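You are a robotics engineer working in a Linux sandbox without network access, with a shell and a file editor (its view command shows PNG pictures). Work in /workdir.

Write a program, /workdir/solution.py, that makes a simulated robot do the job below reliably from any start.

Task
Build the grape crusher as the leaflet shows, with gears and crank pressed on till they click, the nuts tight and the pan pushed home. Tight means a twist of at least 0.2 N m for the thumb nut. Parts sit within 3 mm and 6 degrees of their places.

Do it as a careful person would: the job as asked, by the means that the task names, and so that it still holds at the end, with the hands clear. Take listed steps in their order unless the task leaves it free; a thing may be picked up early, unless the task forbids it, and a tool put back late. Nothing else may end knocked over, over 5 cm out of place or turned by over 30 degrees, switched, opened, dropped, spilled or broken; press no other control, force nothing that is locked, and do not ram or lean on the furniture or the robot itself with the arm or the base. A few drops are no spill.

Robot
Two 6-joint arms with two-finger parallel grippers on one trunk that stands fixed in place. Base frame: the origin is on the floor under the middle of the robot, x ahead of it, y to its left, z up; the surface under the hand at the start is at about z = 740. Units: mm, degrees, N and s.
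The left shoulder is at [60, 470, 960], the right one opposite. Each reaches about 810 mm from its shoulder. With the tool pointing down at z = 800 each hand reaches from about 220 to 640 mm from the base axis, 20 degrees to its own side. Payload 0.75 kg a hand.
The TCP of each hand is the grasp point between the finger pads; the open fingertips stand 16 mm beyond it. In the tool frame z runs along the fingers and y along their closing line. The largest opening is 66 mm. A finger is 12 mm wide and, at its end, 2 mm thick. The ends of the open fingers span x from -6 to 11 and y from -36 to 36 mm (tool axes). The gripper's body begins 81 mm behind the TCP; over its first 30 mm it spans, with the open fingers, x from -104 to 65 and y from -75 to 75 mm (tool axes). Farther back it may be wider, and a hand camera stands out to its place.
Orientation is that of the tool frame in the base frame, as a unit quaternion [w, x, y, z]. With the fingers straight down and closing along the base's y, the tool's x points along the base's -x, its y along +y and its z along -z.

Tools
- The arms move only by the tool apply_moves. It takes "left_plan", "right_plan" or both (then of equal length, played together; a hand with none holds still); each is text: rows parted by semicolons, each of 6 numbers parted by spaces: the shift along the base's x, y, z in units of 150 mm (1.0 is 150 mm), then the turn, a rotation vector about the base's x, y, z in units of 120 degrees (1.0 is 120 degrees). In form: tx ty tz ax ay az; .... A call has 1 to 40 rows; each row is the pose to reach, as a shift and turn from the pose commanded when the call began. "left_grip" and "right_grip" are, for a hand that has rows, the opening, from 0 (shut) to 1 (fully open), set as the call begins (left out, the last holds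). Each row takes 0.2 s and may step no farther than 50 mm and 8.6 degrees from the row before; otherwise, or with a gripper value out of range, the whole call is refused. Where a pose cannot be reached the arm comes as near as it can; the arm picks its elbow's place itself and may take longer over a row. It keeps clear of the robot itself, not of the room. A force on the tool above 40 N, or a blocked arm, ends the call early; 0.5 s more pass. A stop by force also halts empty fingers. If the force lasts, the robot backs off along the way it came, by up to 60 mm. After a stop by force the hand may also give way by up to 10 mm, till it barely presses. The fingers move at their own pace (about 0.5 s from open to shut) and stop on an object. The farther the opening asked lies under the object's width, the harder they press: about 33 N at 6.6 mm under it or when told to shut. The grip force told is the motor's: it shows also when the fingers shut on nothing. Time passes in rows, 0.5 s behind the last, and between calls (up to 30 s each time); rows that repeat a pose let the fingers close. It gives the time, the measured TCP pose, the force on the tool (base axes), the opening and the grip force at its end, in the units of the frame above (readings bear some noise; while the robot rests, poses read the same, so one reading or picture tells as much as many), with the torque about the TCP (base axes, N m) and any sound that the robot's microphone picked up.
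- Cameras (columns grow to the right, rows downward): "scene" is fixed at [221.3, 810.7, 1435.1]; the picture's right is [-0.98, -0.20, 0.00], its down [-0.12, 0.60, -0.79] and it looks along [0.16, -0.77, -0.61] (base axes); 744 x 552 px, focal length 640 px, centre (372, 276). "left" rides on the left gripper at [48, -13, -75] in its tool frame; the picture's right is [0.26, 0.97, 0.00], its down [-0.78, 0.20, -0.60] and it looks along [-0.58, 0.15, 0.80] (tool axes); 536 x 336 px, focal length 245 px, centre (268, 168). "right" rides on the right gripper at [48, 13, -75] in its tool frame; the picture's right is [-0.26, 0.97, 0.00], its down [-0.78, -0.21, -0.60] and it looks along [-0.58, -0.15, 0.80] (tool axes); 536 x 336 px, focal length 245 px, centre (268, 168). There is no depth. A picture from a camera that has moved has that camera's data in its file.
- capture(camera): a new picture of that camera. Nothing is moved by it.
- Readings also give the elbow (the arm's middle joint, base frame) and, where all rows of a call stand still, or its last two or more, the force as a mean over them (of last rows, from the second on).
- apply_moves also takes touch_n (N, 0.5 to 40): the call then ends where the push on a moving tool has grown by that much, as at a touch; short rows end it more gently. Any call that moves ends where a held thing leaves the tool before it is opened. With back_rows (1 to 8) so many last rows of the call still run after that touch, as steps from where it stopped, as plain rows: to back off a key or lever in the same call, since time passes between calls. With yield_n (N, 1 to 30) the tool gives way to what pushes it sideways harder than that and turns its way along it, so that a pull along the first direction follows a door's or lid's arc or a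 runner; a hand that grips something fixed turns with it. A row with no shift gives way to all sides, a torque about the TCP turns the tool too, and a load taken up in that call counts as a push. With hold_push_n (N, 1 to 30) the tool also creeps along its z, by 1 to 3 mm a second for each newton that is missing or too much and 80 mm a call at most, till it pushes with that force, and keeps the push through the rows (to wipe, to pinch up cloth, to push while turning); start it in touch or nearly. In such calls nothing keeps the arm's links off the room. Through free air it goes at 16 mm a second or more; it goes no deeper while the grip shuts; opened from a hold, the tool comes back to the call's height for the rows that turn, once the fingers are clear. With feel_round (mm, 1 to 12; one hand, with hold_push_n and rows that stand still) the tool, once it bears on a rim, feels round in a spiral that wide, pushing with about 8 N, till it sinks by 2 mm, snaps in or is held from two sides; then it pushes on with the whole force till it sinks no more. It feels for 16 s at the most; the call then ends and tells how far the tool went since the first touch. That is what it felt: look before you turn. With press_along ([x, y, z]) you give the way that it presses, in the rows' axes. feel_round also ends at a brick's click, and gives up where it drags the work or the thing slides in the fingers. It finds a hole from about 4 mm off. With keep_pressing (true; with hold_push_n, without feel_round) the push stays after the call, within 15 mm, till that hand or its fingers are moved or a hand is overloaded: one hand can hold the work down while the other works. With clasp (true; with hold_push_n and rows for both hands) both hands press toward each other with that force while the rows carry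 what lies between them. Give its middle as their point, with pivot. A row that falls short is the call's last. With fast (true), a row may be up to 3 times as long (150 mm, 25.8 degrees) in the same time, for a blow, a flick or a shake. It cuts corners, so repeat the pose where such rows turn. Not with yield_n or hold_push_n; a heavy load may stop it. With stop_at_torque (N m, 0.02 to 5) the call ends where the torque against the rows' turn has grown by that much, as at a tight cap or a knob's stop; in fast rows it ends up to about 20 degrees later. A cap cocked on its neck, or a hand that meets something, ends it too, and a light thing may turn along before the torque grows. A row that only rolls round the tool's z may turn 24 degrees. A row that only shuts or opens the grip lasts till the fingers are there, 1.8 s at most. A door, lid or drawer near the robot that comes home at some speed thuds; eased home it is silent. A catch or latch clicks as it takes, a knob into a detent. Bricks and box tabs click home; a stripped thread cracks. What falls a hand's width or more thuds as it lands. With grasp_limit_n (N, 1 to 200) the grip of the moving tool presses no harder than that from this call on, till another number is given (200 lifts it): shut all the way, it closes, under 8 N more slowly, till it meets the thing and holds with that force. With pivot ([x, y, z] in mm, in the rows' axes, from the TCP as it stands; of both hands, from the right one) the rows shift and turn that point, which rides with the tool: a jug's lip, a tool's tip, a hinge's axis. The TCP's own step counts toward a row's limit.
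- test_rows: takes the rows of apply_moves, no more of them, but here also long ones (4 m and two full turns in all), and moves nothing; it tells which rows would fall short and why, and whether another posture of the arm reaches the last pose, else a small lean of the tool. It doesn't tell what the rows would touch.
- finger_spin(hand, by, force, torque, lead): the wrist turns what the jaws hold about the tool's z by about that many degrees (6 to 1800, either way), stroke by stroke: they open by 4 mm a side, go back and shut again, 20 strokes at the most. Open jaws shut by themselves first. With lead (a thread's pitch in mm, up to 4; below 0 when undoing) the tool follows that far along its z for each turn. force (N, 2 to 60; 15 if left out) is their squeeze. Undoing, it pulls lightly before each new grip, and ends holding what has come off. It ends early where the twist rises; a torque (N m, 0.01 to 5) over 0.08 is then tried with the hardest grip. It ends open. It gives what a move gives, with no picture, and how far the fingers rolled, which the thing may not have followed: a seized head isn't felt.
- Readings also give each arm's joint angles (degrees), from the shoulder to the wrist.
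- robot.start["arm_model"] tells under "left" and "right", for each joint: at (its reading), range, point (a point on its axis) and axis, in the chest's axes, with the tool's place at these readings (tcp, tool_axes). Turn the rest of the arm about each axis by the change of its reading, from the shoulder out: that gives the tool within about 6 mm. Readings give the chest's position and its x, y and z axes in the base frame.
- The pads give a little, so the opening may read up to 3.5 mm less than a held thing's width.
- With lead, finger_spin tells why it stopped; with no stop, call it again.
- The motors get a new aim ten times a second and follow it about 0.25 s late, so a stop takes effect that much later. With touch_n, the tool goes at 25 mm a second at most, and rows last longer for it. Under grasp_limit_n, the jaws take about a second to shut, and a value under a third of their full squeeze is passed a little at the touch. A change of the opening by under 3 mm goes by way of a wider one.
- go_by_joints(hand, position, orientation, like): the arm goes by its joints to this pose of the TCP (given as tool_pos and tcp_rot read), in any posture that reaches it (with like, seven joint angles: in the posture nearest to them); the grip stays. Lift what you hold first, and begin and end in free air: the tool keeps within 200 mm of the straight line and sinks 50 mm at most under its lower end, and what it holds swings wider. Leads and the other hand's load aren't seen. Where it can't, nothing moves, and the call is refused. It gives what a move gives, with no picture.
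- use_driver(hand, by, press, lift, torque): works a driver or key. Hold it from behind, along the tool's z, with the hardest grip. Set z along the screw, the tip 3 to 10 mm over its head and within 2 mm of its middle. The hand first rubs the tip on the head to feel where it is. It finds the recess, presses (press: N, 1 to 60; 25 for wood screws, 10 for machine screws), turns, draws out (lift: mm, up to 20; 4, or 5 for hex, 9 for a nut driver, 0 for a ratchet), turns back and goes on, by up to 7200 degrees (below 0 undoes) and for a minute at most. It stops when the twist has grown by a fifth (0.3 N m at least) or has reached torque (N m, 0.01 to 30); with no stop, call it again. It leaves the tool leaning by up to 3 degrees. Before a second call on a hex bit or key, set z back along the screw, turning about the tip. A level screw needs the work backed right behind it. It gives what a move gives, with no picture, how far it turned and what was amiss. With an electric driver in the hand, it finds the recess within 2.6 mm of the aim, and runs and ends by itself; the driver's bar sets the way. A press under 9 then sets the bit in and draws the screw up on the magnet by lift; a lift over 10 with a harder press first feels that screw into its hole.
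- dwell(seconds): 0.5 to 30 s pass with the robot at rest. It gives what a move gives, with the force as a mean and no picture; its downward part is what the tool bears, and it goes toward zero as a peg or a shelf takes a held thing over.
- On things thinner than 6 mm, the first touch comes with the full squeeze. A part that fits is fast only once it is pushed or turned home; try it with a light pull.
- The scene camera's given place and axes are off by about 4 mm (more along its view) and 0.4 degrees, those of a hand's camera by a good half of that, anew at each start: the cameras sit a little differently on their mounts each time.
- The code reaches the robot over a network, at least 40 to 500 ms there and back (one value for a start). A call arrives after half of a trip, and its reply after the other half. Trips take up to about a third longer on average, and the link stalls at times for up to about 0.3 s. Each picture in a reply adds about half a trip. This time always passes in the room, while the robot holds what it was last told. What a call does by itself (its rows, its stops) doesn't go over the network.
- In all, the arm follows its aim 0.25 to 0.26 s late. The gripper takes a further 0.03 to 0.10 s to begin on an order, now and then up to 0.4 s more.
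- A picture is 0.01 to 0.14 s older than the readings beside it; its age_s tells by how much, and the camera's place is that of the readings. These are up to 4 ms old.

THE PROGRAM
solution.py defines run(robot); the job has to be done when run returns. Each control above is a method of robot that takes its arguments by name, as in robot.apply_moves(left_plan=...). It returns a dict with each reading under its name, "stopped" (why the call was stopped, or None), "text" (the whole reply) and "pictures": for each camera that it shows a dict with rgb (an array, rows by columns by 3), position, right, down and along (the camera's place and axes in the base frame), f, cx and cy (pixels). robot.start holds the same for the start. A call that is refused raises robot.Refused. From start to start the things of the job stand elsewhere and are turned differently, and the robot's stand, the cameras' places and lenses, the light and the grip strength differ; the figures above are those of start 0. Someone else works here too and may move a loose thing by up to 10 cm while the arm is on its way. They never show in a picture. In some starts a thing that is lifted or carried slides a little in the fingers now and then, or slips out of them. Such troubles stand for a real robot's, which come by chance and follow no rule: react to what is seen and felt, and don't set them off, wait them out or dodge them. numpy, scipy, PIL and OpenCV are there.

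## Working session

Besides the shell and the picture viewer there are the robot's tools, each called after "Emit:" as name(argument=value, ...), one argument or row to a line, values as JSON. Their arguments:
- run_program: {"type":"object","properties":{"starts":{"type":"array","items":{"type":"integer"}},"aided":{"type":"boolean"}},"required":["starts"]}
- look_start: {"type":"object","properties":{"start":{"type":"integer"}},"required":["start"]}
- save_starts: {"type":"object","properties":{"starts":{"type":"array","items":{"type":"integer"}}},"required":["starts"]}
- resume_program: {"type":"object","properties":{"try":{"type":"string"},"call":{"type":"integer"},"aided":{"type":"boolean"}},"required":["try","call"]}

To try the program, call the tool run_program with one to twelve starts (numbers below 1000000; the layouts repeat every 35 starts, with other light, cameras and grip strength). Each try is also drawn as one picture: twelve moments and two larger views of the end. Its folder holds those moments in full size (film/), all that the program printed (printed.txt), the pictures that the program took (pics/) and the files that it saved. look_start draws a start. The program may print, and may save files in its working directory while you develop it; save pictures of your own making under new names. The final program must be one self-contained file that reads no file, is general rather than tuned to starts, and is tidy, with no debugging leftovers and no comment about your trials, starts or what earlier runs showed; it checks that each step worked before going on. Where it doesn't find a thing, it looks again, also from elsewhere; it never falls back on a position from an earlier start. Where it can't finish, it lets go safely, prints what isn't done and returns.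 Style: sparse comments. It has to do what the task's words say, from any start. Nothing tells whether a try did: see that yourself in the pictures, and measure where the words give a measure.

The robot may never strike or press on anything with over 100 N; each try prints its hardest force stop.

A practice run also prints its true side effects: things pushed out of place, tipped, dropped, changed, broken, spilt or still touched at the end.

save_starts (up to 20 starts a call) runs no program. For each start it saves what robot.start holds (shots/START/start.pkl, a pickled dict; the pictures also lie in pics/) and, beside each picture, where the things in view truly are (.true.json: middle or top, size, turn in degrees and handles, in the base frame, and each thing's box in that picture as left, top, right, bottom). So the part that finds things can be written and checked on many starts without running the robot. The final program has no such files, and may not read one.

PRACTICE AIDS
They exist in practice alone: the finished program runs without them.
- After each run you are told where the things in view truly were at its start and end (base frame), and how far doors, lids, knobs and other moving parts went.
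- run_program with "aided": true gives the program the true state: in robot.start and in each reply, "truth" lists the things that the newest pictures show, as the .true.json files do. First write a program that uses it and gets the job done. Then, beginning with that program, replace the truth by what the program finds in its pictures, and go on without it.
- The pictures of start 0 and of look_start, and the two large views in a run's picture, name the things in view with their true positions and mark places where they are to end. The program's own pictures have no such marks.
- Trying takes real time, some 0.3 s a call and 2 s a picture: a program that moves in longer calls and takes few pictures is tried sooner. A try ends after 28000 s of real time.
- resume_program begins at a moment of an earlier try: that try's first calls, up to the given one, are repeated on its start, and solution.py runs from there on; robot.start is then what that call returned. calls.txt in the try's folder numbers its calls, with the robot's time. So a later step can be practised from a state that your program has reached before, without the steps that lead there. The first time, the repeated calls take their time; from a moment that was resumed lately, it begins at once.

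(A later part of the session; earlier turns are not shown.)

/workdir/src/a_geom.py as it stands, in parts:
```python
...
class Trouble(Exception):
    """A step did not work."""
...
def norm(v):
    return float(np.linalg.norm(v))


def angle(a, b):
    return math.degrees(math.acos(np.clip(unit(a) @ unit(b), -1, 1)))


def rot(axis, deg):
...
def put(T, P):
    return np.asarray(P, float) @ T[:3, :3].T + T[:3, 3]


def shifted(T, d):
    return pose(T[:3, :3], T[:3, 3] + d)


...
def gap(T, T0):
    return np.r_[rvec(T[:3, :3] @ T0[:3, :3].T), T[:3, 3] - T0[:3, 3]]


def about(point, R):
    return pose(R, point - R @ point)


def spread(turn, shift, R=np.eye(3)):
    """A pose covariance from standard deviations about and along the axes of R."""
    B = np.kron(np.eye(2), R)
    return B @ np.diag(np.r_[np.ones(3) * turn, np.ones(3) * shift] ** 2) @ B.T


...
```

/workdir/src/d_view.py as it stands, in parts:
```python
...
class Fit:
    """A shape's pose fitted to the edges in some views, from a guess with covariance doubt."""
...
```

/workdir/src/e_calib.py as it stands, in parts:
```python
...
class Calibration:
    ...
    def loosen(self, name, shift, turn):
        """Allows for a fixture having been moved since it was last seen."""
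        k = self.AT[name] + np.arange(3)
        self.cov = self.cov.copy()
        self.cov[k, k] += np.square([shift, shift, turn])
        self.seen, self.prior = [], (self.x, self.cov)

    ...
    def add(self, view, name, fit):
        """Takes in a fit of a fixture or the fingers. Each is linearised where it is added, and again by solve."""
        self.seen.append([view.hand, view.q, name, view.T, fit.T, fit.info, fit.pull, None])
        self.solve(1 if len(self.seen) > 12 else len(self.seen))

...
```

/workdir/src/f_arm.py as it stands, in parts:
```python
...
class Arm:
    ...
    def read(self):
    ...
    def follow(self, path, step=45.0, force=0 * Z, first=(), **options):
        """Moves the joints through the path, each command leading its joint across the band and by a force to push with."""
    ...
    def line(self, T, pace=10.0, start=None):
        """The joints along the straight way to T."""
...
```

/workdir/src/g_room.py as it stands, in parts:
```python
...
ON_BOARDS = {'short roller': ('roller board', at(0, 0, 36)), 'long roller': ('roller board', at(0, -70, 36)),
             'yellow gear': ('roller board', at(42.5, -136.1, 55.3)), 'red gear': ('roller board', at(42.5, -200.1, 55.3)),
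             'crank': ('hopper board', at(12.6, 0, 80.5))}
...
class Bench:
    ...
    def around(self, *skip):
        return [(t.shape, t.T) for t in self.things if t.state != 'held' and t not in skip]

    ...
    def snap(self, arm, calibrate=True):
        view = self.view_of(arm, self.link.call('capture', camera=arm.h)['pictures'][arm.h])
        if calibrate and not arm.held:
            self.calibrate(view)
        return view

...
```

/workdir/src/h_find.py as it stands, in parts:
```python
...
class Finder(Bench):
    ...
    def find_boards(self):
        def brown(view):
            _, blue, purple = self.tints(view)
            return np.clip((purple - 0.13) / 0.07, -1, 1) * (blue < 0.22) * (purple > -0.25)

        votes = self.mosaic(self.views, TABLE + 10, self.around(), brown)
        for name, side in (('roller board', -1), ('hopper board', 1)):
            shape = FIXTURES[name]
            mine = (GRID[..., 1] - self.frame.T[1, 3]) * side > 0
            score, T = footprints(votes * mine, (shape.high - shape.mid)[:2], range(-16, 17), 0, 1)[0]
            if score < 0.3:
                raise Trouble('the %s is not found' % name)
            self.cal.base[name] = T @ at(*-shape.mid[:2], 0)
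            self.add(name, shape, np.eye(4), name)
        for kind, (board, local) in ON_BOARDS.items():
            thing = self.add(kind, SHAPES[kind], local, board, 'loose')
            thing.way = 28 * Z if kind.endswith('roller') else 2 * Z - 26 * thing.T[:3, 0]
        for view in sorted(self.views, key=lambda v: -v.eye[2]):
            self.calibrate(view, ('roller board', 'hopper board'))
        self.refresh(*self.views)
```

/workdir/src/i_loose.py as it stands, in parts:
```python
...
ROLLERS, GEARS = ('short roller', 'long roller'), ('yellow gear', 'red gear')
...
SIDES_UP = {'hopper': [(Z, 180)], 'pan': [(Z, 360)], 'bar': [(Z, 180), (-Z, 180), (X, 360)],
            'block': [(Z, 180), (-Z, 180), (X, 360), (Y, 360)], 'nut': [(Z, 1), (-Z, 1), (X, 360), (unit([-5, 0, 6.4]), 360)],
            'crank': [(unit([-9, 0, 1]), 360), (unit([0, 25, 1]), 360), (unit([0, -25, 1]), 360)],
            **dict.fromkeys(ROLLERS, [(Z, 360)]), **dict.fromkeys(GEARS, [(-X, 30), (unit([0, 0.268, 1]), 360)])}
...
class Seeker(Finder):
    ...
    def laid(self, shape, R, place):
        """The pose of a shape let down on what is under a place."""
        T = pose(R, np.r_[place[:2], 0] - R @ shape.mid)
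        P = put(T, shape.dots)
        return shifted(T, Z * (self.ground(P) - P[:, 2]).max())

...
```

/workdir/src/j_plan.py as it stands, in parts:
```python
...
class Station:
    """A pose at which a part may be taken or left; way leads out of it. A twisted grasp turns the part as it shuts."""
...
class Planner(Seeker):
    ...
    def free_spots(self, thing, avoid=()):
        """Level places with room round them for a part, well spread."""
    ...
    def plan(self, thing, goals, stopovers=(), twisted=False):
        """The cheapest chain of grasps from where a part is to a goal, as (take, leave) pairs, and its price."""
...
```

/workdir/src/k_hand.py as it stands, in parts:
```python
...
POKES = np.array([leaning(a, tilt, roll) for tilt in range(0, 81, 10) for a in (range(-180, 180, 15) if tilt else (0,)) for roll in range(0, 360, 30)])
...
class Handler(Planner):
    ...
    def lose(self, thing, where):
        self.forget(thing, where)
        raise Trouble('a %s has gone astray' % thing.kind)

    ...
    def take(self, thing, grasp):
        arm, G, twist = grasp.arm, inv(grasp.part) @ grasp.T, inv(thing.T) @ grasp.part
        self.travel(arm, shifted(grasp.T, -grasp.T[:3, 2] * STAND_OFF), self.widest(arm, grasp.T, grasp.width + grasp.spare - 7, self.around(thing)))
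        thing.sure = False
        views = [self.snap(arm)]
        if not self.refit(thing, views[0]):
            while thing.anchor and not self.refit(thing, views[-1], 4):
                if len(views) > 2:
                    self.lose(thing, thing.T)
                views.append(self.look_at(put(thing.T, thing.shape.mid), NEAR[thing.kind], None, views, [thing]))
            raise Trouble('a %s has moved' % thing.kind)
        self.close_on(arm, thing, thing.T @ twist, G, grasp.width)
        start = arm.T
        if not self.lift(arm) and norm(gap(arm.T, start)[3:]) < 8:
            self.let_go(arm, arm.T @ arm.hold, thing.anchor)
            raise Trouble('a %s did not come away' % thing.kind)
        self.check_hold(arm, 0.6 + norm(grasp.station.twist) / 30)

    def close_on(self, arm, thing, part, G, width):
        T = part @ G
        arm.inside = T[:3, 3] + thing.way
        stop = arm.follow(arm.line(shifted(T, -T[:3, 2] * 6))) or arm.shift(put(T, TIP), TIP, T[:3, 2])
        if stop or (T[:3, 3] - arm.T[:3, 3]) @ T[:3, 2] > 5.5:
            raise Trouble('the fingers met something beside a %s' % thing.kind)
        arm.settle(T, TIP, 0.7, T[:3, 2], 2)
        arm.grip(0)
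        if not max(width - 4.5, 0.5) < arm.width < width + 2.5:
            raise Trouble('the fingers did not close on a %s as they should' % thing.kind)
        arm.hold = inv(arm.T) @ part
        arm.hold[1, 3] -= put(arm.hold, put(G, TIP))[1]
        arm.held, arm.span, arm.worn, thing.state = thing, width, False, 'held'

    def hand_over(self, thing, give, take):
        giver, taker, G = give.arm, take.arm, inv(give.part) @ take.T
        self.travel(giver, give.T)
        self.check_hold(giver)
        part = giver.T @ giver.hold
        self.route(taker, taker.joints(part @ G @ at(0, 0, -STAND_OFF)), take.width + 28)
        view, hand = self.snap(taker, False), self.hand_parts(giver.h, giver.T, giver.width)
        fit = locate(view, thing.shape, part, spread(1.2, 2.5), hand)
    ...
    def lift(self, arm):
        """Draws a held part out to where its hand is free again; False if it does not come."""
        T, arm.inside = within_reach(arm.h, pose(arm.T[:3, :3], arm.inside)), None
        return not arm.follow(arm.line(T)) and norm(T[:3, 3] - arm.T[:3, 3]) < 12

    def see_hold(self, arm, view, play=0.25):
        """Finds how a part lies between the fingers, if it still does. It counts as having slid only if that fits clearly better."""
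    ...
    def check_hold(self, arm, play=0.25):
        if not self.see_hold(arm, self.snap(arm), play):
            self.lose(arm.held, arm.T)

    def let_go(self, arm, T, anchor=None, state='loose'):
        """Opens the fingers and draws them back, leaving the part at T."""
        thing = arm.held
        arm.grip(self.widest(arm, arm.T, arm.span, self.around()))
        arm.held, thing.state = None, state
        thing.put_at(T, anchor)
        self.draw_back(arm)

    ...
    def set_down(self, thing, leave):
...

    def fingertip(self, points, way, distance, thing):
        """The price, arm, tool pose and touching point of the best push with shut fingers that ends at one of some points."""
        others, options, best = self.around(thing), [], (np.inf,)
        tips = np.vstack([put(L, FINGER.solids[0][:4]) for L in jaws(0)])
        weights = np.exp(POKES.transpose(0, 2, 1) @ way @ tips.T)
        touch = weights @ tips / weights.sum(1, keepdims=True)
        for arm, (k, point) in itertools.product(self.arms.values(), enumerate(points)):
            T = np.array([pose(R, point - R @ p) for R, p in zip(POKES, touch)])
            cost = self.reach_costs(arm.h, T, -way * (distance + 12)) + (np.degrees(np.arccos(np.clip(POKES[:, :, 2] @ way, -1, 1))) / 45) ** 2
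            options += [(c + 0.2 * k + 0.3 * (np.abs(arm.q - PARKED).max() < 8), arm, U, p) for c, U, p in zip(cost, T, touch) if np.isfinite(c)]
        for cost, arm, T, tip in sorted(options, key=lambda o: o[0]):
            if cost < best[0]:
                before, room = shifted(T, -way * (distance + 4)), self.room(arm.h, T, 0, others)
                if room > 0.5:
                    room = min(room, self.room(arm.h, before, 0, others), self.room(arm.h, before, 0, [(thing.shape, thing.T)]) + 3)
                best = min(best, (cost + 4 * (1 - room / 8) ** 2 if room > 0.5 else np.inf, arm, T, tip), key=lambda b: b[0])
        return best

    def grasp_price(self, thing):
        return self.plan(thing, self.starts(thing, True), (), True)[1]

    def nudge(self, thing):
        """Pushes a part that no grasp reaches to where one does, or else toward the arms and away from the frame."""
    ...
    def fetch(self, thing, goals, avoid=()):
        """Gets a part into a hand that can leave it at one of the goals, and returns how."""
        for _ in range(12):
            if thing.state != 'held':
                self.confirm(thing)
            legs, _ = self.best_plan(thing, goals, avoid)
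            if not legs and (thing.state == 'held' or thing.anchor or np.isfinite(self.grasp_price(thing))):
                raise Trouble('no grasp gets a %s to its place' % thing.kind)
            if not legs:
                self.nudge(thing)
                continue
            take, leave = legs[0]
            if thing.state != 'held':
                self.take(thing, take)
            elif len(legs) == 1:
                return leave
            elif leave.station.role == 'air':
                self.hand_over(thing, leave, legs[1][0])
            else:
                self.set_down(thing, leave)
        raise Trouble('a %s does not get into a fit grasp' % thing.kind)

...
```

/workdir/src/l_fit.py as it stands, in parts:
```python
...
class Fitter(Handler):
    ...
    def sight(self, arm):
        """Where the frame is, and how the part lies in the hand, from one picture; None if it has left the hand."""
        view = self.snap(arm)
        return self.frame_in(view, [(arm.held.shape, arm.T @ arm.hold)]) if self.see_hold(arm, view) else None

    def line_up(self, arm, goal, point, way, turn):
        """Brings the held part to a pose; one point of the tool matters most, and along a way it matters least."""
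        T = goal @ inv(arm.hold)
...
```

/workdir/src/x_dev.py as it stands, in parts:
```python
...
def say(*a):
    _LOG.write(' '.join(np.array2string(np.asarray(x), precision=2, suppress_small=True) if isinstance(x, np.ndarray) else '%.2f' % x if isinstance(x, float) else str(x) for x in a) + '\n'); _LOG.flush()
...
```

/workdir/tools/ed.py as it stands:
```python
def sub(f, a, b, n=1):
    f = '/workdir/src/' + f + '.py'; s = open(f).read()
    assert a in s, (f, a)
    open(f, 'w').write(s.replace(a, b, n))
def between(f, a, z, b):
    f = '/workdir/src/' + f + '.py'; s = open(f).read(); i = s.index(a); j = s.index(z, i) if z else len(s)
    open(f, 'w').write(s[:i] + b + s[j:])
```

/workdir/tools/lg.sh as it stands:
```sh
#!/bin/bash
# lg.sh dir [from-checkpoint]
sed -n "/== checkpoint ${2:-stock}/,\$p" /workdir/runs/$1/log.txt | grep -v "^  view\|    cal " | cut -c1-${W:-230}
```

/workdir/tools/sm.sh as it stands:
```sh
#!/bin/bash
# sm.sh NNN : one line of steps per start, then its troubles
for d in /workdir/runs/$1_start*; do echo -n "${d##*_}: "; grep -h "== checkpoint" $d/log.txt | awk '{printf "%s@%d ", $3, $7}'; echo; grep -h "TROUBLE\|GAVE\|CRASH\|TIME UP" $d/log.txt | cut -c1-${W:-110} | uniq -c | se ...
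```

```bash
cd /workdir; python - <<'EOF'
exec(open('/workdir/tools/ed.py').read())
sub('h_find',"2 * Z - 26 * thing.T[:3, 0]","0.5 * Z - 26 * thing.T[:3, 0]")
sub('k_hand',"""        start = arm.T
        if not self.lift(arm) and norm(gap(arm.T, start)[3:]) < 8:
            self.let_go(arm, arm.T @ arm.hold, thing.anchor)
            raise Trouble('a %s did not come away' % thing.kind)
        self.check_hold(arm, 0.6 + norm(grasp.station.twist) / 30)
""","""        start = arm.T
        stuck = not self.lift(arm) and norm(gap(arm.T, start)[3:]) < 8
        if stuck or not self.off_peg(arm, self.check_hold(arm, 0.6 + norm(grasp.station.twist) / 30)):
            self.let_go(arm, arm.T @ arm.hold, thing.anchor)
            raise Trouble('a %s did not come away' % thing.kind)

    def off_peg(self, arm, view):
        \"\"\"Whether a gear or the crank has left its peg; it is drawn on if the board has come along.\"\"\"
        thing = arm.held
        board = next((t for t in self.things if t.kind == thing.anchor and t is not self.frame and thing.kind not in ROLLERS), None)
        for last in (False, False, True) if board else ():
            B, part, peg = board.T, arm.T @ arm.hold, ON_BOARDS[thing.kind][1][:3, 3]
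            guesses = [shifted(about(put(B, peg), rot(Z, a)) @ B, -s * B[:3, 0]) for s in (8, 16, 24) for a in (-6, -3, 0, 3, 6)]
            fits = [Fit(board.shape, [view], T, spread([0.3, 0.3, 2], 3), (5, 4, 3, 2, 1.4, 1, 0.8), self.around(board) + [(thing.shape, part)])
                    for T in [B] + guesses]
            fit = max(fits, key=lambda f: f.support + 0.08 * (f is fits[0]))
            if fit.support > 0.6 and norm(put(fit.T, peg) - put(B, peg)) > 3:
                self.cal.loosen(board.kind, 15, 3)
                self.cal.add(view, board.kind, fit)
            out = (put(board.T, peg) - part[:3, 3]) @ B[:3, 0]
            say('    off peg', float(out), float(fit.support), put(fit.T, peg) - put(B, peg))
            if out > 22.5 or last:
                return out > 22.5
            arm.follow(arm.line(shifted(arm.T, (out - 28) * B[:3, 0] - 1.2 * Z)), 20)
            view = self.check_hold(arm)
        return True
""")
sub('k_hand',"""        if not self.see_hold(arm, self.snap(arm), play):
            self.lose(arm.held, arm.T)
""","""        view = self.snap(arm)
        if not self.see_hold(arm, view, play):
            self.lose(arm.held, arm.T)
        return view
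""")
sub('k_hand',"""    def fingertip(self, points""","""    def tumble(self, arm):
        \"\"\"Leaves a part that is held askew on the table as it is, to settle by itself.\"\"\"
        thing, stations = arm.held, []
        for R, spot in itertools.product(POKES[POKES[:, 2, 2] < -0.7][::7] @ arm.hold[:3, :3], self.free_spots(thing)[:4]):
            tilt = min(angle(R @ up, Z) for up, _ in SIDES_UP[thing.kind])
            stations.append(Station(shifted(self.laid(thing.shape, R, spot), 2 * Z), 25 * Z, tilt / 5))
        legs, _ = self.plan(thing, stations)
        if not legs:
            raise Trouble('a %s cannot be set down' % thing.kind)
        self.set_down(thing, legs[0][1])
        thing.sure = False

    def fingertip(self, points""")
sub('k_hand',"""            if not legs and (thing.state == 'held' or thing.anchor or np.isfinite(self.grasp_price(thing))):
                raise Trouble('no grasp gets a %s to its place' % thing.kind)
            if not legs:
                self.nudge(thing)
                continue
""","""            if not legs:
                if thing.state == 'held':
                    self.tumble(next(a for a in self.arms.values() if a.held is thing))
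                elif thing.anchor or np.isfinite(self.grasp_price(thing)):
                    raise Trouble('no grasp gets a %s to its place' % thing.kind)
                else:
                    self.nudge(thing)
                continue
""")
EOF
W=140 tools/sm.sh 039 | grep -v "^start50\|^start65" | grep -v "withdraw"
```

```text
start43: stock@111 pan@181 block1@258 block2@343 block3@400 block4@455 short@498 long@527 bar1@576 bar2@718 yellow@757 red@813 hopper@925 nut4@1235 crank@1273 lastcheck@1287 
    6 TROUBLE block1 no grasp gets a block to its place
    1 GAVE UP block1
start53: stock@78 pan@331 block1@382 block2@548 block3@609 block4@684 short@724 long@761 bar1@818 bar2@1132 yellow@1168 red@1233 hopper@1465 nut2@1765 
    1 TROUBLE pan a pan does not go in
    2 TROUBLE bar2 a bar does not go in
    1 TROUBLE hopper a hopper does not go in
start54: stock@91 pan@270 block1@362 block2@510 block3@559 
    1 TROUBLE block2 no hand reaches a block
    6 TROUBLE block4 no hand reaches a block
    1 GAVE UP block4
start56: stock@127 pan@273 block1@334 block2@434 block3@493 block4@594 short@636 long@679 bar1@731 bar2@1006 yellow@1063 red@1150 hopper@1221 nut1@1721 
    1 TROUBLE bar2 a pose is out of reach
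    1 TROUBLE bar2 a bar does not go in
    1 TROUBLE hopper a hopper was not where it had been seen
start57: stock@82 pan@187 block1@223 block2@265 block3@298 block4@439 short@477 long@505 bar1@564 bar2@598 yellow@632 red@672 hopper@725 nut2@1068 crank@1105 lastcheck@1113 
start58: stock@141 pan@408 block1@471 block2@570 block3@622 block4@929 short@974 long@1010 bar1@1054 bar2@1124 yellow@1159 red@1294 hopper@1348 nut1@1795 
    1 TROUBLE pan a pan does not go in
    1 TROUBLE pan a pan has gone astray
    1 TROUBLE block2 the fingers did not close on a block as they should
    3 TROUBLE block4 the fingers did not close on a block as they should
    1 TROUBLE block4 a block does not go in
    1 TROUBLE red the red gear does not click
start59: stock@92 pan@232 block1@319 block2@373 block3@420 block4@460 short@531 long@569 bar1@617 bar2@706 yellow@751 red@1043 hopper@1092 nut4@1463 crank@1507 lastcheck@1517 
    1 TROUBLE short a short roller has gone astray
    1 TROUBLE red the red gear does not click
    1 TROUBLE red a red gear does not go in
start64: stock@114 pan@248 block1@355 block2@385 block3@524 
    1 TROUBLE block3 no hand reaches a block
    6 TROUBLE block4 no hand reaches a block
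    1 GAVE UP block4
    1 TROUBLE bar2 a bar does not go in
    1 TROUBLE red the right arm was stopped on its way: stopped in row 13 (right hand): the arm was blocked; the commanded pose is now the measure
    1 TROUBLE red the right arm was stopped on its way: stopped in row 7 (right hand): the arm was blocked (hand on something outside); the comman
    1 TROUBLE red the right arm was stopped on its way: stopped in row 6 (right hand): the arm was blocked (hand on something outside); the comman
    1 TROUBLE red the right arm was stopped on its way: stopped in row 10 (right hand): the arm was blocked (hand on something outside); the comma
    2 TROUBLE red no grasp gets a red gear to its place
    1 GAVE UP red
start68: stock@151 pan@300 block1@491 block2@537 block3@593 block4@672 short@714 long@747 bar1@804 bar2@1117 yellow@1152 red@1212 hopper@1292 nut1@1728 
    1 TROUBLE block1 a block was not where it had been seen
    1 TROUBLE block1 a block has moved
    1 TROUBLE block3 a block was not where it had been seen
    2 TROUBLE bar2 a bar does not go in
start69: stock@69 pan@177 block1@251 block2@309 block3@436 block4@507 short@538 long@564 bar1@801 bar2@955 yellow@1132 red@1171 hopper@1383 nut2@1679 crank@1714 
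    1 TROUBLE block1 a block was not where it had been seen
    1 TROUBLE block3 a block has gone astray
    2 TROUBLE bar1 a bar does not go in
    1 TROUBLE bar2 a bar does not go in
    2 TROUBLE yellow a yellow gear does not go in
    1 TROUBLE hopper a hopper does not go in
```

```bash
cd /workdir; W=190 tools/lg.sh 039_start58 | sed -n '1,/checkpoint pan/p' | grep -v "^    frame" | head -60
```

```text
== checkpoint stock call 55 t 141.90
  inspect ('nut',) [377.54 -17.75 747.04] -> nut [377.67 -17.5  746.  ] [0.02 0.   1.  ] 0.59 0.83 clue 1.00 
  best_plan nut loose [377.67 -17.5  746.  ] 0.23 [('start:r/w25/l8', 'table:r/w25/l8')] 
  close_on nut width 24.10 of 25.80 miss [0.43 0.56 1.32] 
    hold nut sup 0.78 size 199 change [-0.55  2.17  0.11  0.07 -0.14 -0.71] width 24.10
  best_plan nut held [376.86 -18.9  745.3 ] 0.22 [('start:r/w25/l5', 'table:r/w25/l6')] 
  set_down done t 188.80 
  inspect ('pan',) [303.   383.64 767.08] -> pan [303.74 383.18 768.32] [ 0.03 -0.29  0.96] 0.65 0.79 clue 1.04 
  best_plan pan loose [303.74 383.18 768.32] 6.43 [('start:l/w2/l26', 'goal:l/w2/l10')] 
  close_on pan width 2.30 of 2 miss [ 1.53  0.62 -0.56] 
  best_plan pan held [302.45 383.76 769.05] 3.24 [('start:l/w2/l25', 'goal:l/w2/l8')] 
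    peck from [ -0.2   -0.15  -0.02 -48.55   0.06  -0.45] aside [ 0.  0. -0.]
    peck to [-45.71  -0.07  -0.55] left 45.71 seen [ -0.68  -0.42   0.09 -45.8   -0.39  -0.69] [-0.5 -1.3 -0.5] T[-118, 0, 34] y-90 t2
    peck from [  0.13  -0.06   0.11 -48.76  -0.12   0.37] aside [-0.   0.   0.4]
    peck to [-46.6   -2.67   0.  ] left 46.60 seen [  0.65   0.44  -0.67 -46.52  -1.66   0.37] [-7.4  7.7 -1.6] T[-119, -2, 36] y-90 t3
    peck from [ -0.28  -0.04   0.12 -48.3    0.12   0.32] aside [-0.   0.   0.4]
    peck to [-45.99  -0.36  -1.27] left 45.99 seen [ -0.16  -0.02   0.33 -46.12  -0.59  -0.45] [-5.3  8.2 -0.4] T[-119, 0, 35] y-89 t2
    peck from [  0.08  -0.26  -0.12 -49.02  -0.19   0.5 ] aside [-0.   0.   0.4]
    peck to [-46.16  -1.62  -0.06] left 46.16 seen [ -0.43  -0.43  -0.73 -46.11  -0.9   -0.72] [-1.2 -0.7 -0.3] T[-119, -1, 34] y-91 t2
    peck from [ -0.01   0.06  -0.07 -49.82  -0.16   0.76] aside [-0.   0.   0.4]
    peck to [-45.99   0.28  -0.26] left 45.99 seen [ -0.24  -0.13  -0.23 -46.09  -0.17  -0.34] [-3.1  3.   1.4] T[-118, 0, 35] y-90 t2
    peck from [  0.12   0.19  -0.24 -48.47   0.09   0.57] aside [-0.  -0.2  0.6]
    peck to [-45.74   0.3   -0.09] left 45.74 seen [ -0.16   0.16  -0.36 -45.65   0.89  -0.27] [-4.   5.5 -0.3] T[-118, 1, 35] y-90 t2
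    peck from [ -0.05  -0.18   0.07 -49.23  -0.14   0.51] aside [-0.  -0.4  0.6]
    peck to [-46.6   -3.26  -0.36] left 46.60 seen [ -0.01   0.06  -0.48 -46.65  -2.73   0.04] [-7.2  6.  -0.5] T[-119, -3, 35] y-90 t2
    peck from [ -0.05  -0.    -0.02 -49.    -0.2    0.34] aside [-0.  -0.4  0.6]
    peck to [-46.36  -2.04  -0.15] left 46.36 seen [ -0.68  -0.49  -0.49 -46.43  -1.55  -0.91] [-3.   2.5  0.8] T[-119, -2, 34] y-91 t2
    peck from [  0.05  -0.07  -0.06 -48.2   -0.22   0.19] aside [-0.  -0.4  0.6]
    peck to [-46.43  -1.59   0.54] left 46.43 seen [ -0.27  -0.15  -0.49 -46.47  -1.28   0.07] [-2.   1.2 -0.9] T[-119, -1, 35] y-91 t2
    peck from [ -0.13  -0.04   0.01 -48.05  -0.17   0.65] aside [-0.  -0.2  0.8]
    peck to [-46.32  -2.19  -0.19] left 46.32 seen [ -0.71  -0.55  -0.57 -46.34  -1.66  -0.41] [-2.6  0.1  0.8] T[-119, -2, 35] y-91 t2
TROUBLE pan a pan does not go in
  regain done t 291.10 
  best_plan pan held [302.45 383.76 769.05] 4.20 [('start:l/w2/l23', 'table:l/w2/l6'), ('table:l/w2/l0', 'goal:l/w2/l1')] 
  set_down done t 305.80 
  best_plan pan loose [379.   323.74 771.79] 0.87 [('start:l/w2/l1', 'goal:l/w2/l1')] 
  close_on pan width 2.60 of 2 miss [ 0.61 -0.72  1.33] 
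  ! see_hold fails, width 0.00
TROUBLE pan a pan has gone astray
  regain done t 320.60 
  inspect ('pan',) [379.29 322.68 769.19] -> pan [379.31 324.25 770.41] [ 0.01 -0.    1.  ] 0.73 0.82 clue 0.53 
  best_plan pan loose [379.31 324.25 770.41] 1.15 [('start:l/w2/l0', 'goal:l/w2/l1')] 
  close_on pan width 2.50 of 2 miss [ 0.43  0.44 -1.13] 
  best_plan pan held [377.48 324.34 770.86] 1.00 [('start:l/w2/l2', 'goal:l/w2/l2')] 
    peck from [ -0.07   0.08   0.14 -47.88  -0.17   0.02] aside [ 0.  0. -0.]
    peck to [-44.07  -0.03  -0.8 ] left 44.07 seen [ -0.33  -0.52   0.09 -43.71   0.    -1.16] [-0.9  0.6  0.4] T[-117, 1, 35] y-90 t3
    peck from [ -0.09   0.08   0.06 -48.29   0.22  -0.09] aside [-0.   0.   0.2]
    peck to [-0.94  0.79 -1.  ] left 0.94 seen [ 0.08  0.47 -0.02 -1.52  0.1  -1.93] [-7.1  7.1 -0.8] T[-74, 1, 36] y-90 t3
    poke plan left 1.36 [ 0.77  0.   -0.64] [-79.6  -0.   31. ]
    poke left [-80.17  -3.3   30.85] [-8.8  7.   3.6] 0.58
    found pan 0.54 549 [-0.58 -2.15  0.24  1.4   0.58  1.17]
== checkpoint pan call 222 t 408.30
```

```bash
cd /workdir; for d in runs/037_* runs/039_*; do echo "${d##*/}"; sed -n '/checkpoint stock/,/checkpoint pan/p' $d/log.txt | grep "peck to\|best_plan pan held" | sed 's/peck to//; s/left.*seen/seen/' | awk '{$1=$1};1' | cut -c1-150 | (if [ ${d##*t} = 58 ]; then head -1; else cat; fi); done
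```

```text
037_start35
best_plan pan held [339.67 318.3 771.08] 1.70 [('start:l/w2/l11', 'goal:l/w2/l10')]
[ 0.51 -0.54 -0.93] seen [ 0.16 0.12 -0.67 0.66 -0.2 -0.93] [-4.7 6.7 -0.1] T[-76, -1, 34] y-90 t2
037_start36
best_plan pan held [354.34 226.42 770.88] 4.82 [('start:l/w2/l41', 'table:l/w2/l41'), ('table:r/w2/l0', 'goal:r/w2/l1')]
best_plan pan held [ 387.65 -148.17 758.79] 0.03 [('start:r/w2/l1', 'goal:r/w2/l2')]
[-0.39 -0.64 -1.75] seen [-1.31 0.26 0.93 -1.2 -1.91 -0.6 ] [-4.5 -2.3 -0.5] T[-81, -3, 36] y-90 t2
037_start37
best_plan pan held [367.04 348.42 771.59] 1.66 [('start:l/w2/l1', 'goal:l/w2/l1')]
[ 1.44 -0.62 0.91] seen [ 0.49 -0.11 -0.03 -0.14 -0.31 2.1 ] [-5.6 8. -0.7] T[-71, -3, 36] y-90 t1
037_start39
best_plan pan held [435.84 372.92 771.2 ] 2.46 [('start:l/w2/l8', 'goal:l/w2/l9')]
[ 1.77 1.01 -0.44] seen [ 0.23 0.3 -0.13 1.7 0.39 -0.23] [-7.3 8.4 -0.8] T[-70, 1, 35] y-90 t2
037_start40
best_plan pan held [373.19 345.41 770.73] 4.03 [('start:l/w2/l2', 'table:l/w2/l0'), ('table:r/w2/l0', 'goal:r/w2/l1')]
best_plan pan held [376.09 27.44 759.38] 0.22 [('start:r/w2/l2', 'goal:r/w2/l3')]
[ 0.58 -1.24 -3.02] seen [-0.18 1.64 -0.11 -0.14 -1.29 -5.06] [-5.1 -4.8 -0.6] T[-71, 0, 36] y-90 t3
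037_start41
best_plan pan held [383.29 269.38 770.96] 4.31 [('start:l/w2/l17', 'table:l/w2/l17'), ('table:r/w2/l0', 'goal:r/w2/l1')]
best_plan pan held [383.29 269.38 770.96] 4.29 [('start:l/w2/l18', 'table:l/w2/l18'), ('table:r/w2/l0', 'goal:r/w2/l1')]
best_plan pan held [380.18 271.76 771.65] 4.34 [('start:l/w2/l30', 'table:l/w2/l31'), ('table:r/w2/l0', 'goal:r/w2/l1')]
best_plan pan held [ 363.96 -109.31 759.96] 0.22 [('start:r/w2/l0', 'goal:r/w2/l2')]
[-0.19 -0.1 -0.7 ] seen [ 0.05 -0.18 0.42 0.17 -1.16 -0.89] [-5.3 -4. -0.4] T[-73, -2, 36] y-90 t3
037_start42
best_plan pan held [381.32 376.99 767.59] 4.27 [('start:l/w2/l7', 'table:l/w2/l10'), ('table:r/w2/l0', 'goal:r/w2/l1')]
best_plan pan held [361.39 -51.52 759.36] 0.22 [('start:r/w2/l1', 'goal:r/w2/l2')]
[-42.72 0.3 -2.7 ] seen [ -1.42 -0.85 -0.2 -42.52 -0.32 -1.27] [-11.1 -8.8 1.5] T[-115, 0, 36] y-90 t3
[-44.51 0.15 -0.44] seen [ -0.05 -0.07 0.58 -44.7 0.65 -1.72] [0.3 1. 1.5] T[-117, 1, 35] y-89 t3
[-43.71 0.36 -0.47] seen [ -0.82 0.96 0.06 -43.77 0.32 -0.09] [-7.3 -5.8 -0.3] T[-116, 0, 37] y-89 t4
[ 1.25 -0.1 0.58] seen [ 0.38 0.74 -0.15 0.49 -0.5 -0.26] [-5.3 -5. -1.4] T[-72, 0, 37] y-89 t4
037_start46
best_plan pan held [529.43 240.13 770.87] 4.71 [('start:l/w2/l11', 'table:l/w2/l10'), ('table:r/w2/l0', 'goal:r/w2/l1')]
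best_plan pan held [434.92 -46.88 758.52] 0.56 [('start:r/w2/l2', 'goal:r/w2/l1')]
[-46.14 -2.3 -3.5 ] seen [ -0.2 -0.2 -0.39 -46.08 -2.06 -2.78] [-6.9 -6.5 0.5] T[-121, -4, 34] y-90 t1
[-44.48 -1.08 -0.49] seen [ 0.26 0.57 -0.11 -45.76 -2.36 2.83] [ 1.3 1.4 -0.2] T[-120, -3, 35] y-90 t2
[-46.8 1.31 0.26] seen [ 0.09 -1.24 0.18 -45.42 2.55 -3.34] [-0.4 -0.2 0.5] T[-120, 1, 33] y-90 t1
[ 1.87 0.84 -0.53] seen [-0.42 0.99 0.43 0.83 -0.08 -0.02] [-5.9 -6.1 -0.4] T[-73, -1, 35] y-90 t2
037_start47
best_plan pan held [424.71 468.28 767.08] 0.42 [('start:l/w2/l6', 'goal:l/w2/l1')]
[ 0.46 0.55 -1.02] seen [ 0.74 0.39 0.02 -0.73 0.92 0.27] [-7. 6.2 -1.1] T[-77, -3, 35] y-90 t2
037_start48
best_plan pan held [402.22 339.28 770.56] 4.15 [('start:l/w2/l11', 'goal:l/w2/l11')]
[-1.26 -0.2 -0.04] seen [ 0.16 0.63 -0.39 -1.76 0.64 1.09] [-7.4 7.9 -0.7] T[-73, 6, 35] y-90 t2
037_start63
best_plan pan held [312.08 454.06 770.98] 0.26 [('start:l/w2/l1', 'goal:l/w2/l3')]
[-0.1 -0.15 -0.52] seen [-0.09 -0.08 0.01 -0.05 0.01 0.2 ] [-4. 5.6 -0.4] T[-72, 1, 36] y-90 t3
037_start67
best_plan pan held [359.66 415.36 771.38] 0.31 [('start:l/w2/l2', 'goal:l/w2/l1')]
[-0.15 -0.12 -1.14] seen [ 0.32 0.22 -0.21 -0.42 0.29 -0.94] [-4.4 6.4 -0.6] T[-64, -6, 35] y-90 t2
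039_start43
best_plan pan held [381.63 366.64 771.5 ] 0.69 [('start:l/w2/l8', 'goal:l/w2/l9')]
[ 2.63 0.18 -0.49] seen [-0.17 0.08 -0.45 2.56 1.03 0.55] [-6. 5.5 -0.7] T[-76, 2, 35] y-90 t2
039_start50
best_plan pan held [416.43 276.87 772.06] 3.91 [('start:l/w2/l12', 'table:l/w2/l10'), ('table:r/w2/l0', 'goal:r/w2/l1')]
best_plan pan held [426.11 -41.19 759.86] 0.84 [('start:r/w2/l1', 'goal:r/w2/l2')]
[-46.85 1.42 -0.61] seen [ 0.3 0.42 0.44 -46.04 2.24 0.21] [-7.1 -6.2 -0.1] T[-115, 4, 37] y-90 t4
[-46.11 -0.17 -0.2 ] seen [ 0.5 -0.54 0.26 -46.88 -1.71 0.44] [-0.7 -0.4 1.9] T[-116, 2, 36] y-90 t4
[-45.43 0.64 -0.92] seen [ -0.25 0.45 -0.42 -44.51 1.85 -0.17] [-6.9 -5.2 1.2] T[-114, 4, 36] y-91 t3
[-42.8 1.44 -1.74] seen [ -0.49 0.76 -0.2 -42.58 1.21 -0.17] [-12.4 -8.2 4.6] T[-112, 3, 36] y-91 t3
[ 0.81 -0.54 0.1 ] seen [-2.27 0.3 0.52 -0.73 -1.99 0.86] [-8.2 -6.7 1.4] T[-69, 2, 36] y-90 t3
039_start53
best_plan pan held [333.11 424.45 768.5 ] 2.32 [('start:l/w2/l5', 'goal:l/w2/l2')]
[-44.6 -1.75 -3.74] seen [ 0.57 -0.65 0.19 -44.58 -1.56 -1.47] [-9.3 12.5 1.2] T[-120, -8, 35] y-90 t2
[-45.94 0.24 -1.43] seen [ 0.12 -0.38 -1.55 -45.8 0.87 -1.7 ] [ 1.2 -5.6 2.7] T[-121, -6, 35] y-92 t3
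[-44.15 -0.96 -0.34] seen [ 0.46 0.55 0.29 -44.27 -0.54 -0.47] [-2.6 0.3 2.4] T[-120, -7, 36] y-90 t4
[-44.98 -1.28 -1.57] seen [ 0.52 0.27 -0.52 -44.86 -0.89 -0.87] [-8.2 10.9 1. ] T[-120, -7, 36] y-91 t3
[-46.78 -0.85 -2.37] seen [ 0.03 -0.8 -0.55 -46.54 -0.4 -2.06] [ 0. -4.2 3.5] T[-122, -7, 34] y-91 t2
[-46.24 -1.62 0.52] seen [ -0.28 0.29 -0.67 -46.62 -0.5 -0.91] [-1.9 -0.3 3.9] T[-122, -8, 36] y-91 t4
[-48.13 -0.96 -2.02] seen [ 0.07 0.08 -0.05 -47.93 -1.32 -1.19] [-4. 4.6 3. ] T[-123, -8, 35] y-90 t3
[-46.09 -1.66 -0.23] seen [ -0.54 -0.16 -0.75 -45.92 -0.48 -1.35] [-2.1 -1.3 4.8] T[-122, -8, 35] y-91 t3
[-44.64 -0.97 -3.43] seen [ 0.32 0.05 0.01 -44.48 -0.75 -1.05] [-10.9 12.2 3.8] T[-120, -8, 35] y-90 t3
[-45.22 -1.38 -0.4 ] seen [ 0.14 0.16 -0.21 -45.22 -0.89 -1.32] [-1.8 -2.3 3.4] T[-121, -8, 36] y-90 t3
best_plan pan held [333.11 424.45 768.5 ] 4.46 [('start:l/w2/l4', 'table:l/w2/l3'), ('table:l/w2/l9', 'goal:l/w2/l10')]
best_plan pan held [331.1 316.25 771.65] 4.73 [('start:l/w2/l11', 'goal:l/w2/l10')]
[-44.74 0.82 -1.88] seen [ -0.7 -1. -0.02 -44.84 1.24 -1.84] [-1.4 2. -0.2] T[-120, -5, 32] y-90 t0
[-47.25 -0.35 -1.59] seen [ -0.46 -0.46 -0.39 -46.98 -0.1 -1.58] [-2.4 3. 1. ] T[-122, -6, 33] y-90 t1
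[-46.9 -0.9 -2.72] seen [ -0.28 -0.99 -0.89 -47.33 -0.62 -2.21] [ 0.1 -3.3 0.9] T[-122, -7, 32] y-90 t0
[ 0.34 -0.86 0.75] seen [-0.77 0.39 -0.01 0.9 0.87 0.25] [-5.4 6.9 0. ] T[-74, -6, 34] y-90 t2
039_start54
best_plan pan held [400.88 415.92 770.9 ] 1.19 [('start:l/w2/l0', 'goal:l/w2/l2')]
[ 1.48 -0.17 0.32] seen [-0.03 -0.2 -0.07 1.22 -0.82 1.65] [-6.6 8.2 -0.4] T[-68, 2, 37] y-90 t3
039_start56
best_plan pan held [410.35 362.33 770.87] 0.47 [('start:l/w2/l0', 'goal:l/w2/l2')]
[ 0.6 0.01 -0.26] seen [ 0.43 0.53 -0.29 0.28 0.5 3.27] [-5.6 7.3 -1.2] T[-75, 1, 36] y-90 t3
039_start57
best_plan pan held [362.57 456.05 770.71] 0.20 [('start:l/w2/l0', 'goal:l/w2/l1')]
[-0.51 -0.22 -1.04] seen [ 0.01 -0.25 0. -0.2 -0.87 -1.03] [-3.9 4.7 -0.9] T[-73, 1, 35] y-90 t2
039_start58
best_plan pan held [302.45 383.76 769.05] 3.24 [('start:l/w2/l25', 'goal:l/w2/l8')]
039_start59
best_plan pan held [478.08 515.53 768.44] 0.19 [('start:l/w2/l10', 'goal:l/w2/l2')]
[ 1.43 0.54 -0.36] seen [ 1.45 0.57 -0.28 1.24 1.18 -0.24] [-6.3 5.8 0.6] T[-71, 1, 35] y-90 t3
039_start64
best_plan pan held [356.65 344.58 772.25] 4.54 [('start:l/w2/l30', 'table:l/w2/l31'), ('table:r/w2/l0', 'goal:r/w2/l1')]
best_plan pan held [ 365.26 -110.95 758.98] 0.21 [('start:r/w2/l2', 'goal:r/w2/l1')]
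[-0.52 0.22 -0.12] seen [-0.46 0.14 0.69 -1.5 -0.73 0.74] [-4.5 -3.9 0.6] T[-75, -1, 35] y-90 t2
039_start65
best_plan pan held [328.51 260.9 770.6 ] 0.94 [('start:l/w2/l9', 'goal:l/w2/l9')]
[ 1.37 -0.08 -0.75] seen [ 0.24 -0.33 -0.18 1.37 0.44 -0.64] [-5.2 5.4 -1.1] T[-70, 2, 35] y-90 t2
039_start68
best_plan pan held [375.18 291.79 771.58] 2.30 [('start:l/w2/l9', 'goal:l/w2/l10')]
[-1.14 0.06 -0.24] seen [ 0.01 0.25 -0.21 -1.07 0.34 0.65] [-6.4 8.3 -0.2] T[-76, -3, 35] y-90 t2
039_start69
best_plan pan held [349.47 237.13 771.18] 4.85 [('start:l/w2/l18', 'table:l/w2/l19'), ('table:r/w2/l0', 'goal:r/w2/l1')]
best_plan pan held [ 304.47 -159.87 759.39] 0.20 [('start:r/w2/l2', 'goal:r/w2/l2')]
[-0.76 -0.12 -1.13] seen [-0.13 -0.12 0.31 -1.33 -0.65 -1.14] [-3.6 -2.4 -0.9] T[-69, 0, 34] y-90 t2
```

```bash
cd /workdir; W=170 tools/lg.sh 039_start58 block3 | sed -n '1,/checkpoint block4/p' | grep -v "^    frame\|peck from" | head -40;  W=170 tools/lg.sh 039_start58 yellow | sed -n '1,/checkpoint red/p' | grep -v "^    frame\|peck from"
```

```text
== checkpoint block3 call 326 t 622.80
  inspect ('block',) [659.98 112.03 748.46] -> block [662.01 112.69 748.16] [-0.01  0.    1.  ] 0.56 0.74 clue 1.00 
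  best_plan block loose [662.01 112.69 748.16] 13.80 [('start:l/w27/l36/tw24', 'table:l/w27/l36'), ('table:r/w18/l17', 'goal:r/w18/l17')] (4.0s cpu-wall)
  ! close_on the fingers did not close on a block as they should
TROUBLE block4 the fingers did not close on a block as they should
  regain done t 646.90 
  inspect ('block',) [662.25 112.4  748.23] -> block [663.82 113.28 748.42] [-0.01 -0.    1.  ] 0.55 0.74 clue 1.00 
  best_plan block loose [663.82 113.28 748.42] 14.78 [('start:l/w27/l42/tw24', 'table:l/w27/l42'), ('table:r/w18/l17', 'goal:r/w18/l17')] (4.4s cpu-wall)
  ! close_on the fingers did not close on a block as they should
TROUBLE block4 the fingers did not close on a block as they should
  regain done t 671.60 
  inspect ('block',) [663.87 113.25 748.06] -> block [666.85 114.58 748.12] [-0.01 -0.    1.  ] 0.55 0.74 clue 1.00 
  best_plan block loose [666.85 114.58 748.12] 17.09 [('start:l/w27/l48/tw24', 'table:l/w27/l48'), ('table:r/w18/l17', 'goal:r/w18/l17')] (4.0s cpu-wall)
  ! close_on the fingers did not close on a block as they should
TROUBLE block4 the fingers did not close on a block as they should
  regain done t 701.00 
  inspect ('block',) [666.28 114.64 748.53] -> block [669.01 115.86 748.36] [-0.01 -0.    1.  ] 0.59 0.78 clue 1.00 
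  best_plan block loose [669.01 115.86 748.36] 18.00 [('start:l/w27/l54/tw12', 'table:l/w27/l54'), ('table:r/w18/l17', 'goal:r/w18/l17')] (4.6s cpu-wall)
  close_on block width 29.70 of 27.80 miss [0.55 0.07 0.59] 
    hold block sup 0.74 size 358 change [-6.25  0.08 -4.58 -0.95 -0.73  1.04] width 29.70
  best_plan block held [668.01 116.66 748.65] 8.06 [('start:l/w27/l55', 'table:l/w27/l54'), ('table:r/w18/l17', 'goal:r/w18/l17')] 
  set_down done t 751.90 
  best_plan block loose [368.71 -62.23 748.05] 1.19 [('start:r/w18/l17', 'goal:r/w18/l17')] 
  close_on block width 17.40 of 18 miss [ 0.27 -0.29 -0.83] 
    hold block sup 0.69 size 299 change [ 1.23 -4.22  0.15 -0.4  -0.09  0.89] width 17.40
  best_plan block held [368.9  -64.68 749.06] 0.71 [('start:r/w18/l23', 'goal:r/w18/l22')] 
    peck to [ 0.88  1.8  25.72] left 25.72 seen [-0.36  0.57 -0.14  0.92  1.71 25.52] [7.5 7.1 1.3] T[-49, -18, 124] y-90 t6
    peck to [-0.2  -0.58 23.47] left 23.47 seen [-0.8   0.33 -0.02 -0.08 -0.38 23.55] [-5.9 -7.8  6. ] T[-50, -21, 122] y-90 t6
    peck to [-0.15  0.71 24.45] left 24.45 seen [-0.41  0.09  0.41 -0.08  0.6  24.4 ] [-8.7 -8.8  5.8] T[-50, -20, 123] y-90 t7
    peck to [ 0.06  1.11 25.13] left 25.13 seen [-0.41  0.24 -0.45  0.01  1.22 25.34] [5.4 5.3 3.7] T[-49, -19, 123] y-91 t8
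    peck to [ 0.02  1.26 24.94] left 24.94 seen [-1.05  1.05  0.7   0.11  1.11 25.15] [-7.8 -7.7  7.4] T[-49, -19, 123] y-90 t8
    peck to [ 1.57  1.5  25.42] left 25.42 seen [-0.11  0.19 -0.19  1.56  1.58 25.6 ] [4.8 2.9 5.3] T[-48, -18, 123] y-91 t9
    peck to [-0.06 -0.03 24.41] left 24.41 seen [-0.75 -0.36  0.02 -0.01 -0.2  24.69] [-5.  -5.6 10.2] T[-49, -20, 122] y-90 t9
    peck to [ 0.62  1.34 25.54] left 25.54 seen [-0.53  0.38  0.05  0.63  1.37 26.14] [-7.3 -4.5  4.2] T[-49, -19, 123] y-90 t10
    peck to [ 0.19  0.38 25.57] left 25.57 seen [-1.34  0.92  0.18  0.3   0.68 25.7 ] [-7.1 -8.3  8.7] T[-49, -19, 122] y-90 t9
    peck to [ 0.21  0.86 25.8 ] left 25.80 seen [-0.73  0.73  0.53  0.19  0.65 25.77] [-12.  -10.8   7.8] T[-49, -19, 122] y-90 t10
TROUBLE block4 a block does not go in
  regain done t 879.00 
  best_plan block held [368.9  -64.68 749.06] 7.34 [('start:r/w18/l29', 'table:r/w18/l28'), ('table:l/w18/l29', 'goal:l/w18/l29')] 
  set_down done t 891.80 
== checkpoint yellow call 658 t 1159.60
  best_plan red gear loose [ 509.09 -427.94  795.3 ] 5.62 [('start:r/w45/l62', 'goal:r/w45/l68')] 
  close_on red gear width 44.70 of 45.40 miss [1.29 0.23 0.14] 
  best_plan red gear held [ 508.93 -429.57  794.37] 6.32 [('start:r/w45/l51', 'goal:r/w45/l67')] 
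    peck to [-5.9   3.11 -0.21] left 5.90 seen [-0.89  0.36  0.65 -6.23  2.95 -0.94] [-8.4 -5.9  1.1] T[-94, -18, 99] y93 t90
    peck to [-5.22  1.54 -0.03] left 5.22 seen [-0.33  0.55  0.67 -5.2   1.36 -0.49] [-4.4 -3.7 -0.1] T[-93, -19, 100] y94 t90
    peck to [ 1.42  0.44 -0.48] left -1.42 seen [-0.3  -0.24  0.1   1.61  0.65 -0.35] [-2.3 -2.9  3. ] T[-86, -20, 100] y88 t90
    slide 0 0.00 [-6.9 -6.8  4.2] T[-65, -20, 100] y88 t90
    push 5 [-0.26 -0.09 -0.39  0.27  1.04 -0.51] [-13.2  -6.7   6. ] 0
    push 8 [-0.3  -0.18 -0.33  0.5   1.15 -0.63] [-18.3  -9.6   9. ] 0
    push 11 [-0.26 -0.13 -0.43  0.6   1.22 -0.7 ] [-21.5  -7.    9.6] 0
TROUBLE red the red gear does not click
  regain done t 1221.20 
  best_plan red gear held [ 508.93 -429.57  794.37] 16.75 [('start:r/w45/l51', 'table:r/w45/l40'), ('table:r/w45/l30', 'goal:r/w45/l73')] (5.9s cpu-wall)
  set_down done t 1240.40 
  best_plan red gear loose [370.53 -61.09 744.17] 4.92 [('start:r/w45/l29', 'goal:r/w45/l73')] 
  close_on red gear width 44.50 of 45.40 miss [ 0.26  1.3  -0.5 ] 
  best_plan red gear held [368.97 -59.72 744.35] 3.16 [('start:r/w45/l30', 'goal:r/w45/l73')] 
    peck to [ 1.55  0.55 -0.45] left -1.55 seen [-0.45 -0.01 -0.09  1.17  0.43 -0.25] [-1.9 -3.9  1.8] T[-87, -21, 101] y91 t92
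    slide 0 19.40 [-1.6 -0.9  0.5] T[-84, -21, 101] y91 t92
    slide 7 1.09 [-2.2 -4.1  1.3] T[-66, -21, 101] y91 t92
  TEXT 732 heard: snap
    push 5 [ 6.8  -0.06 -0.13  0.96 -0.04 -1.29] [-6.9 -2.4  2.6] 1
    found red gear 0.86 599 [-1.62 -0.02  0.89 -1.93  0.06 -0.47]
== checkpoint red call 736 t 1294.60
```

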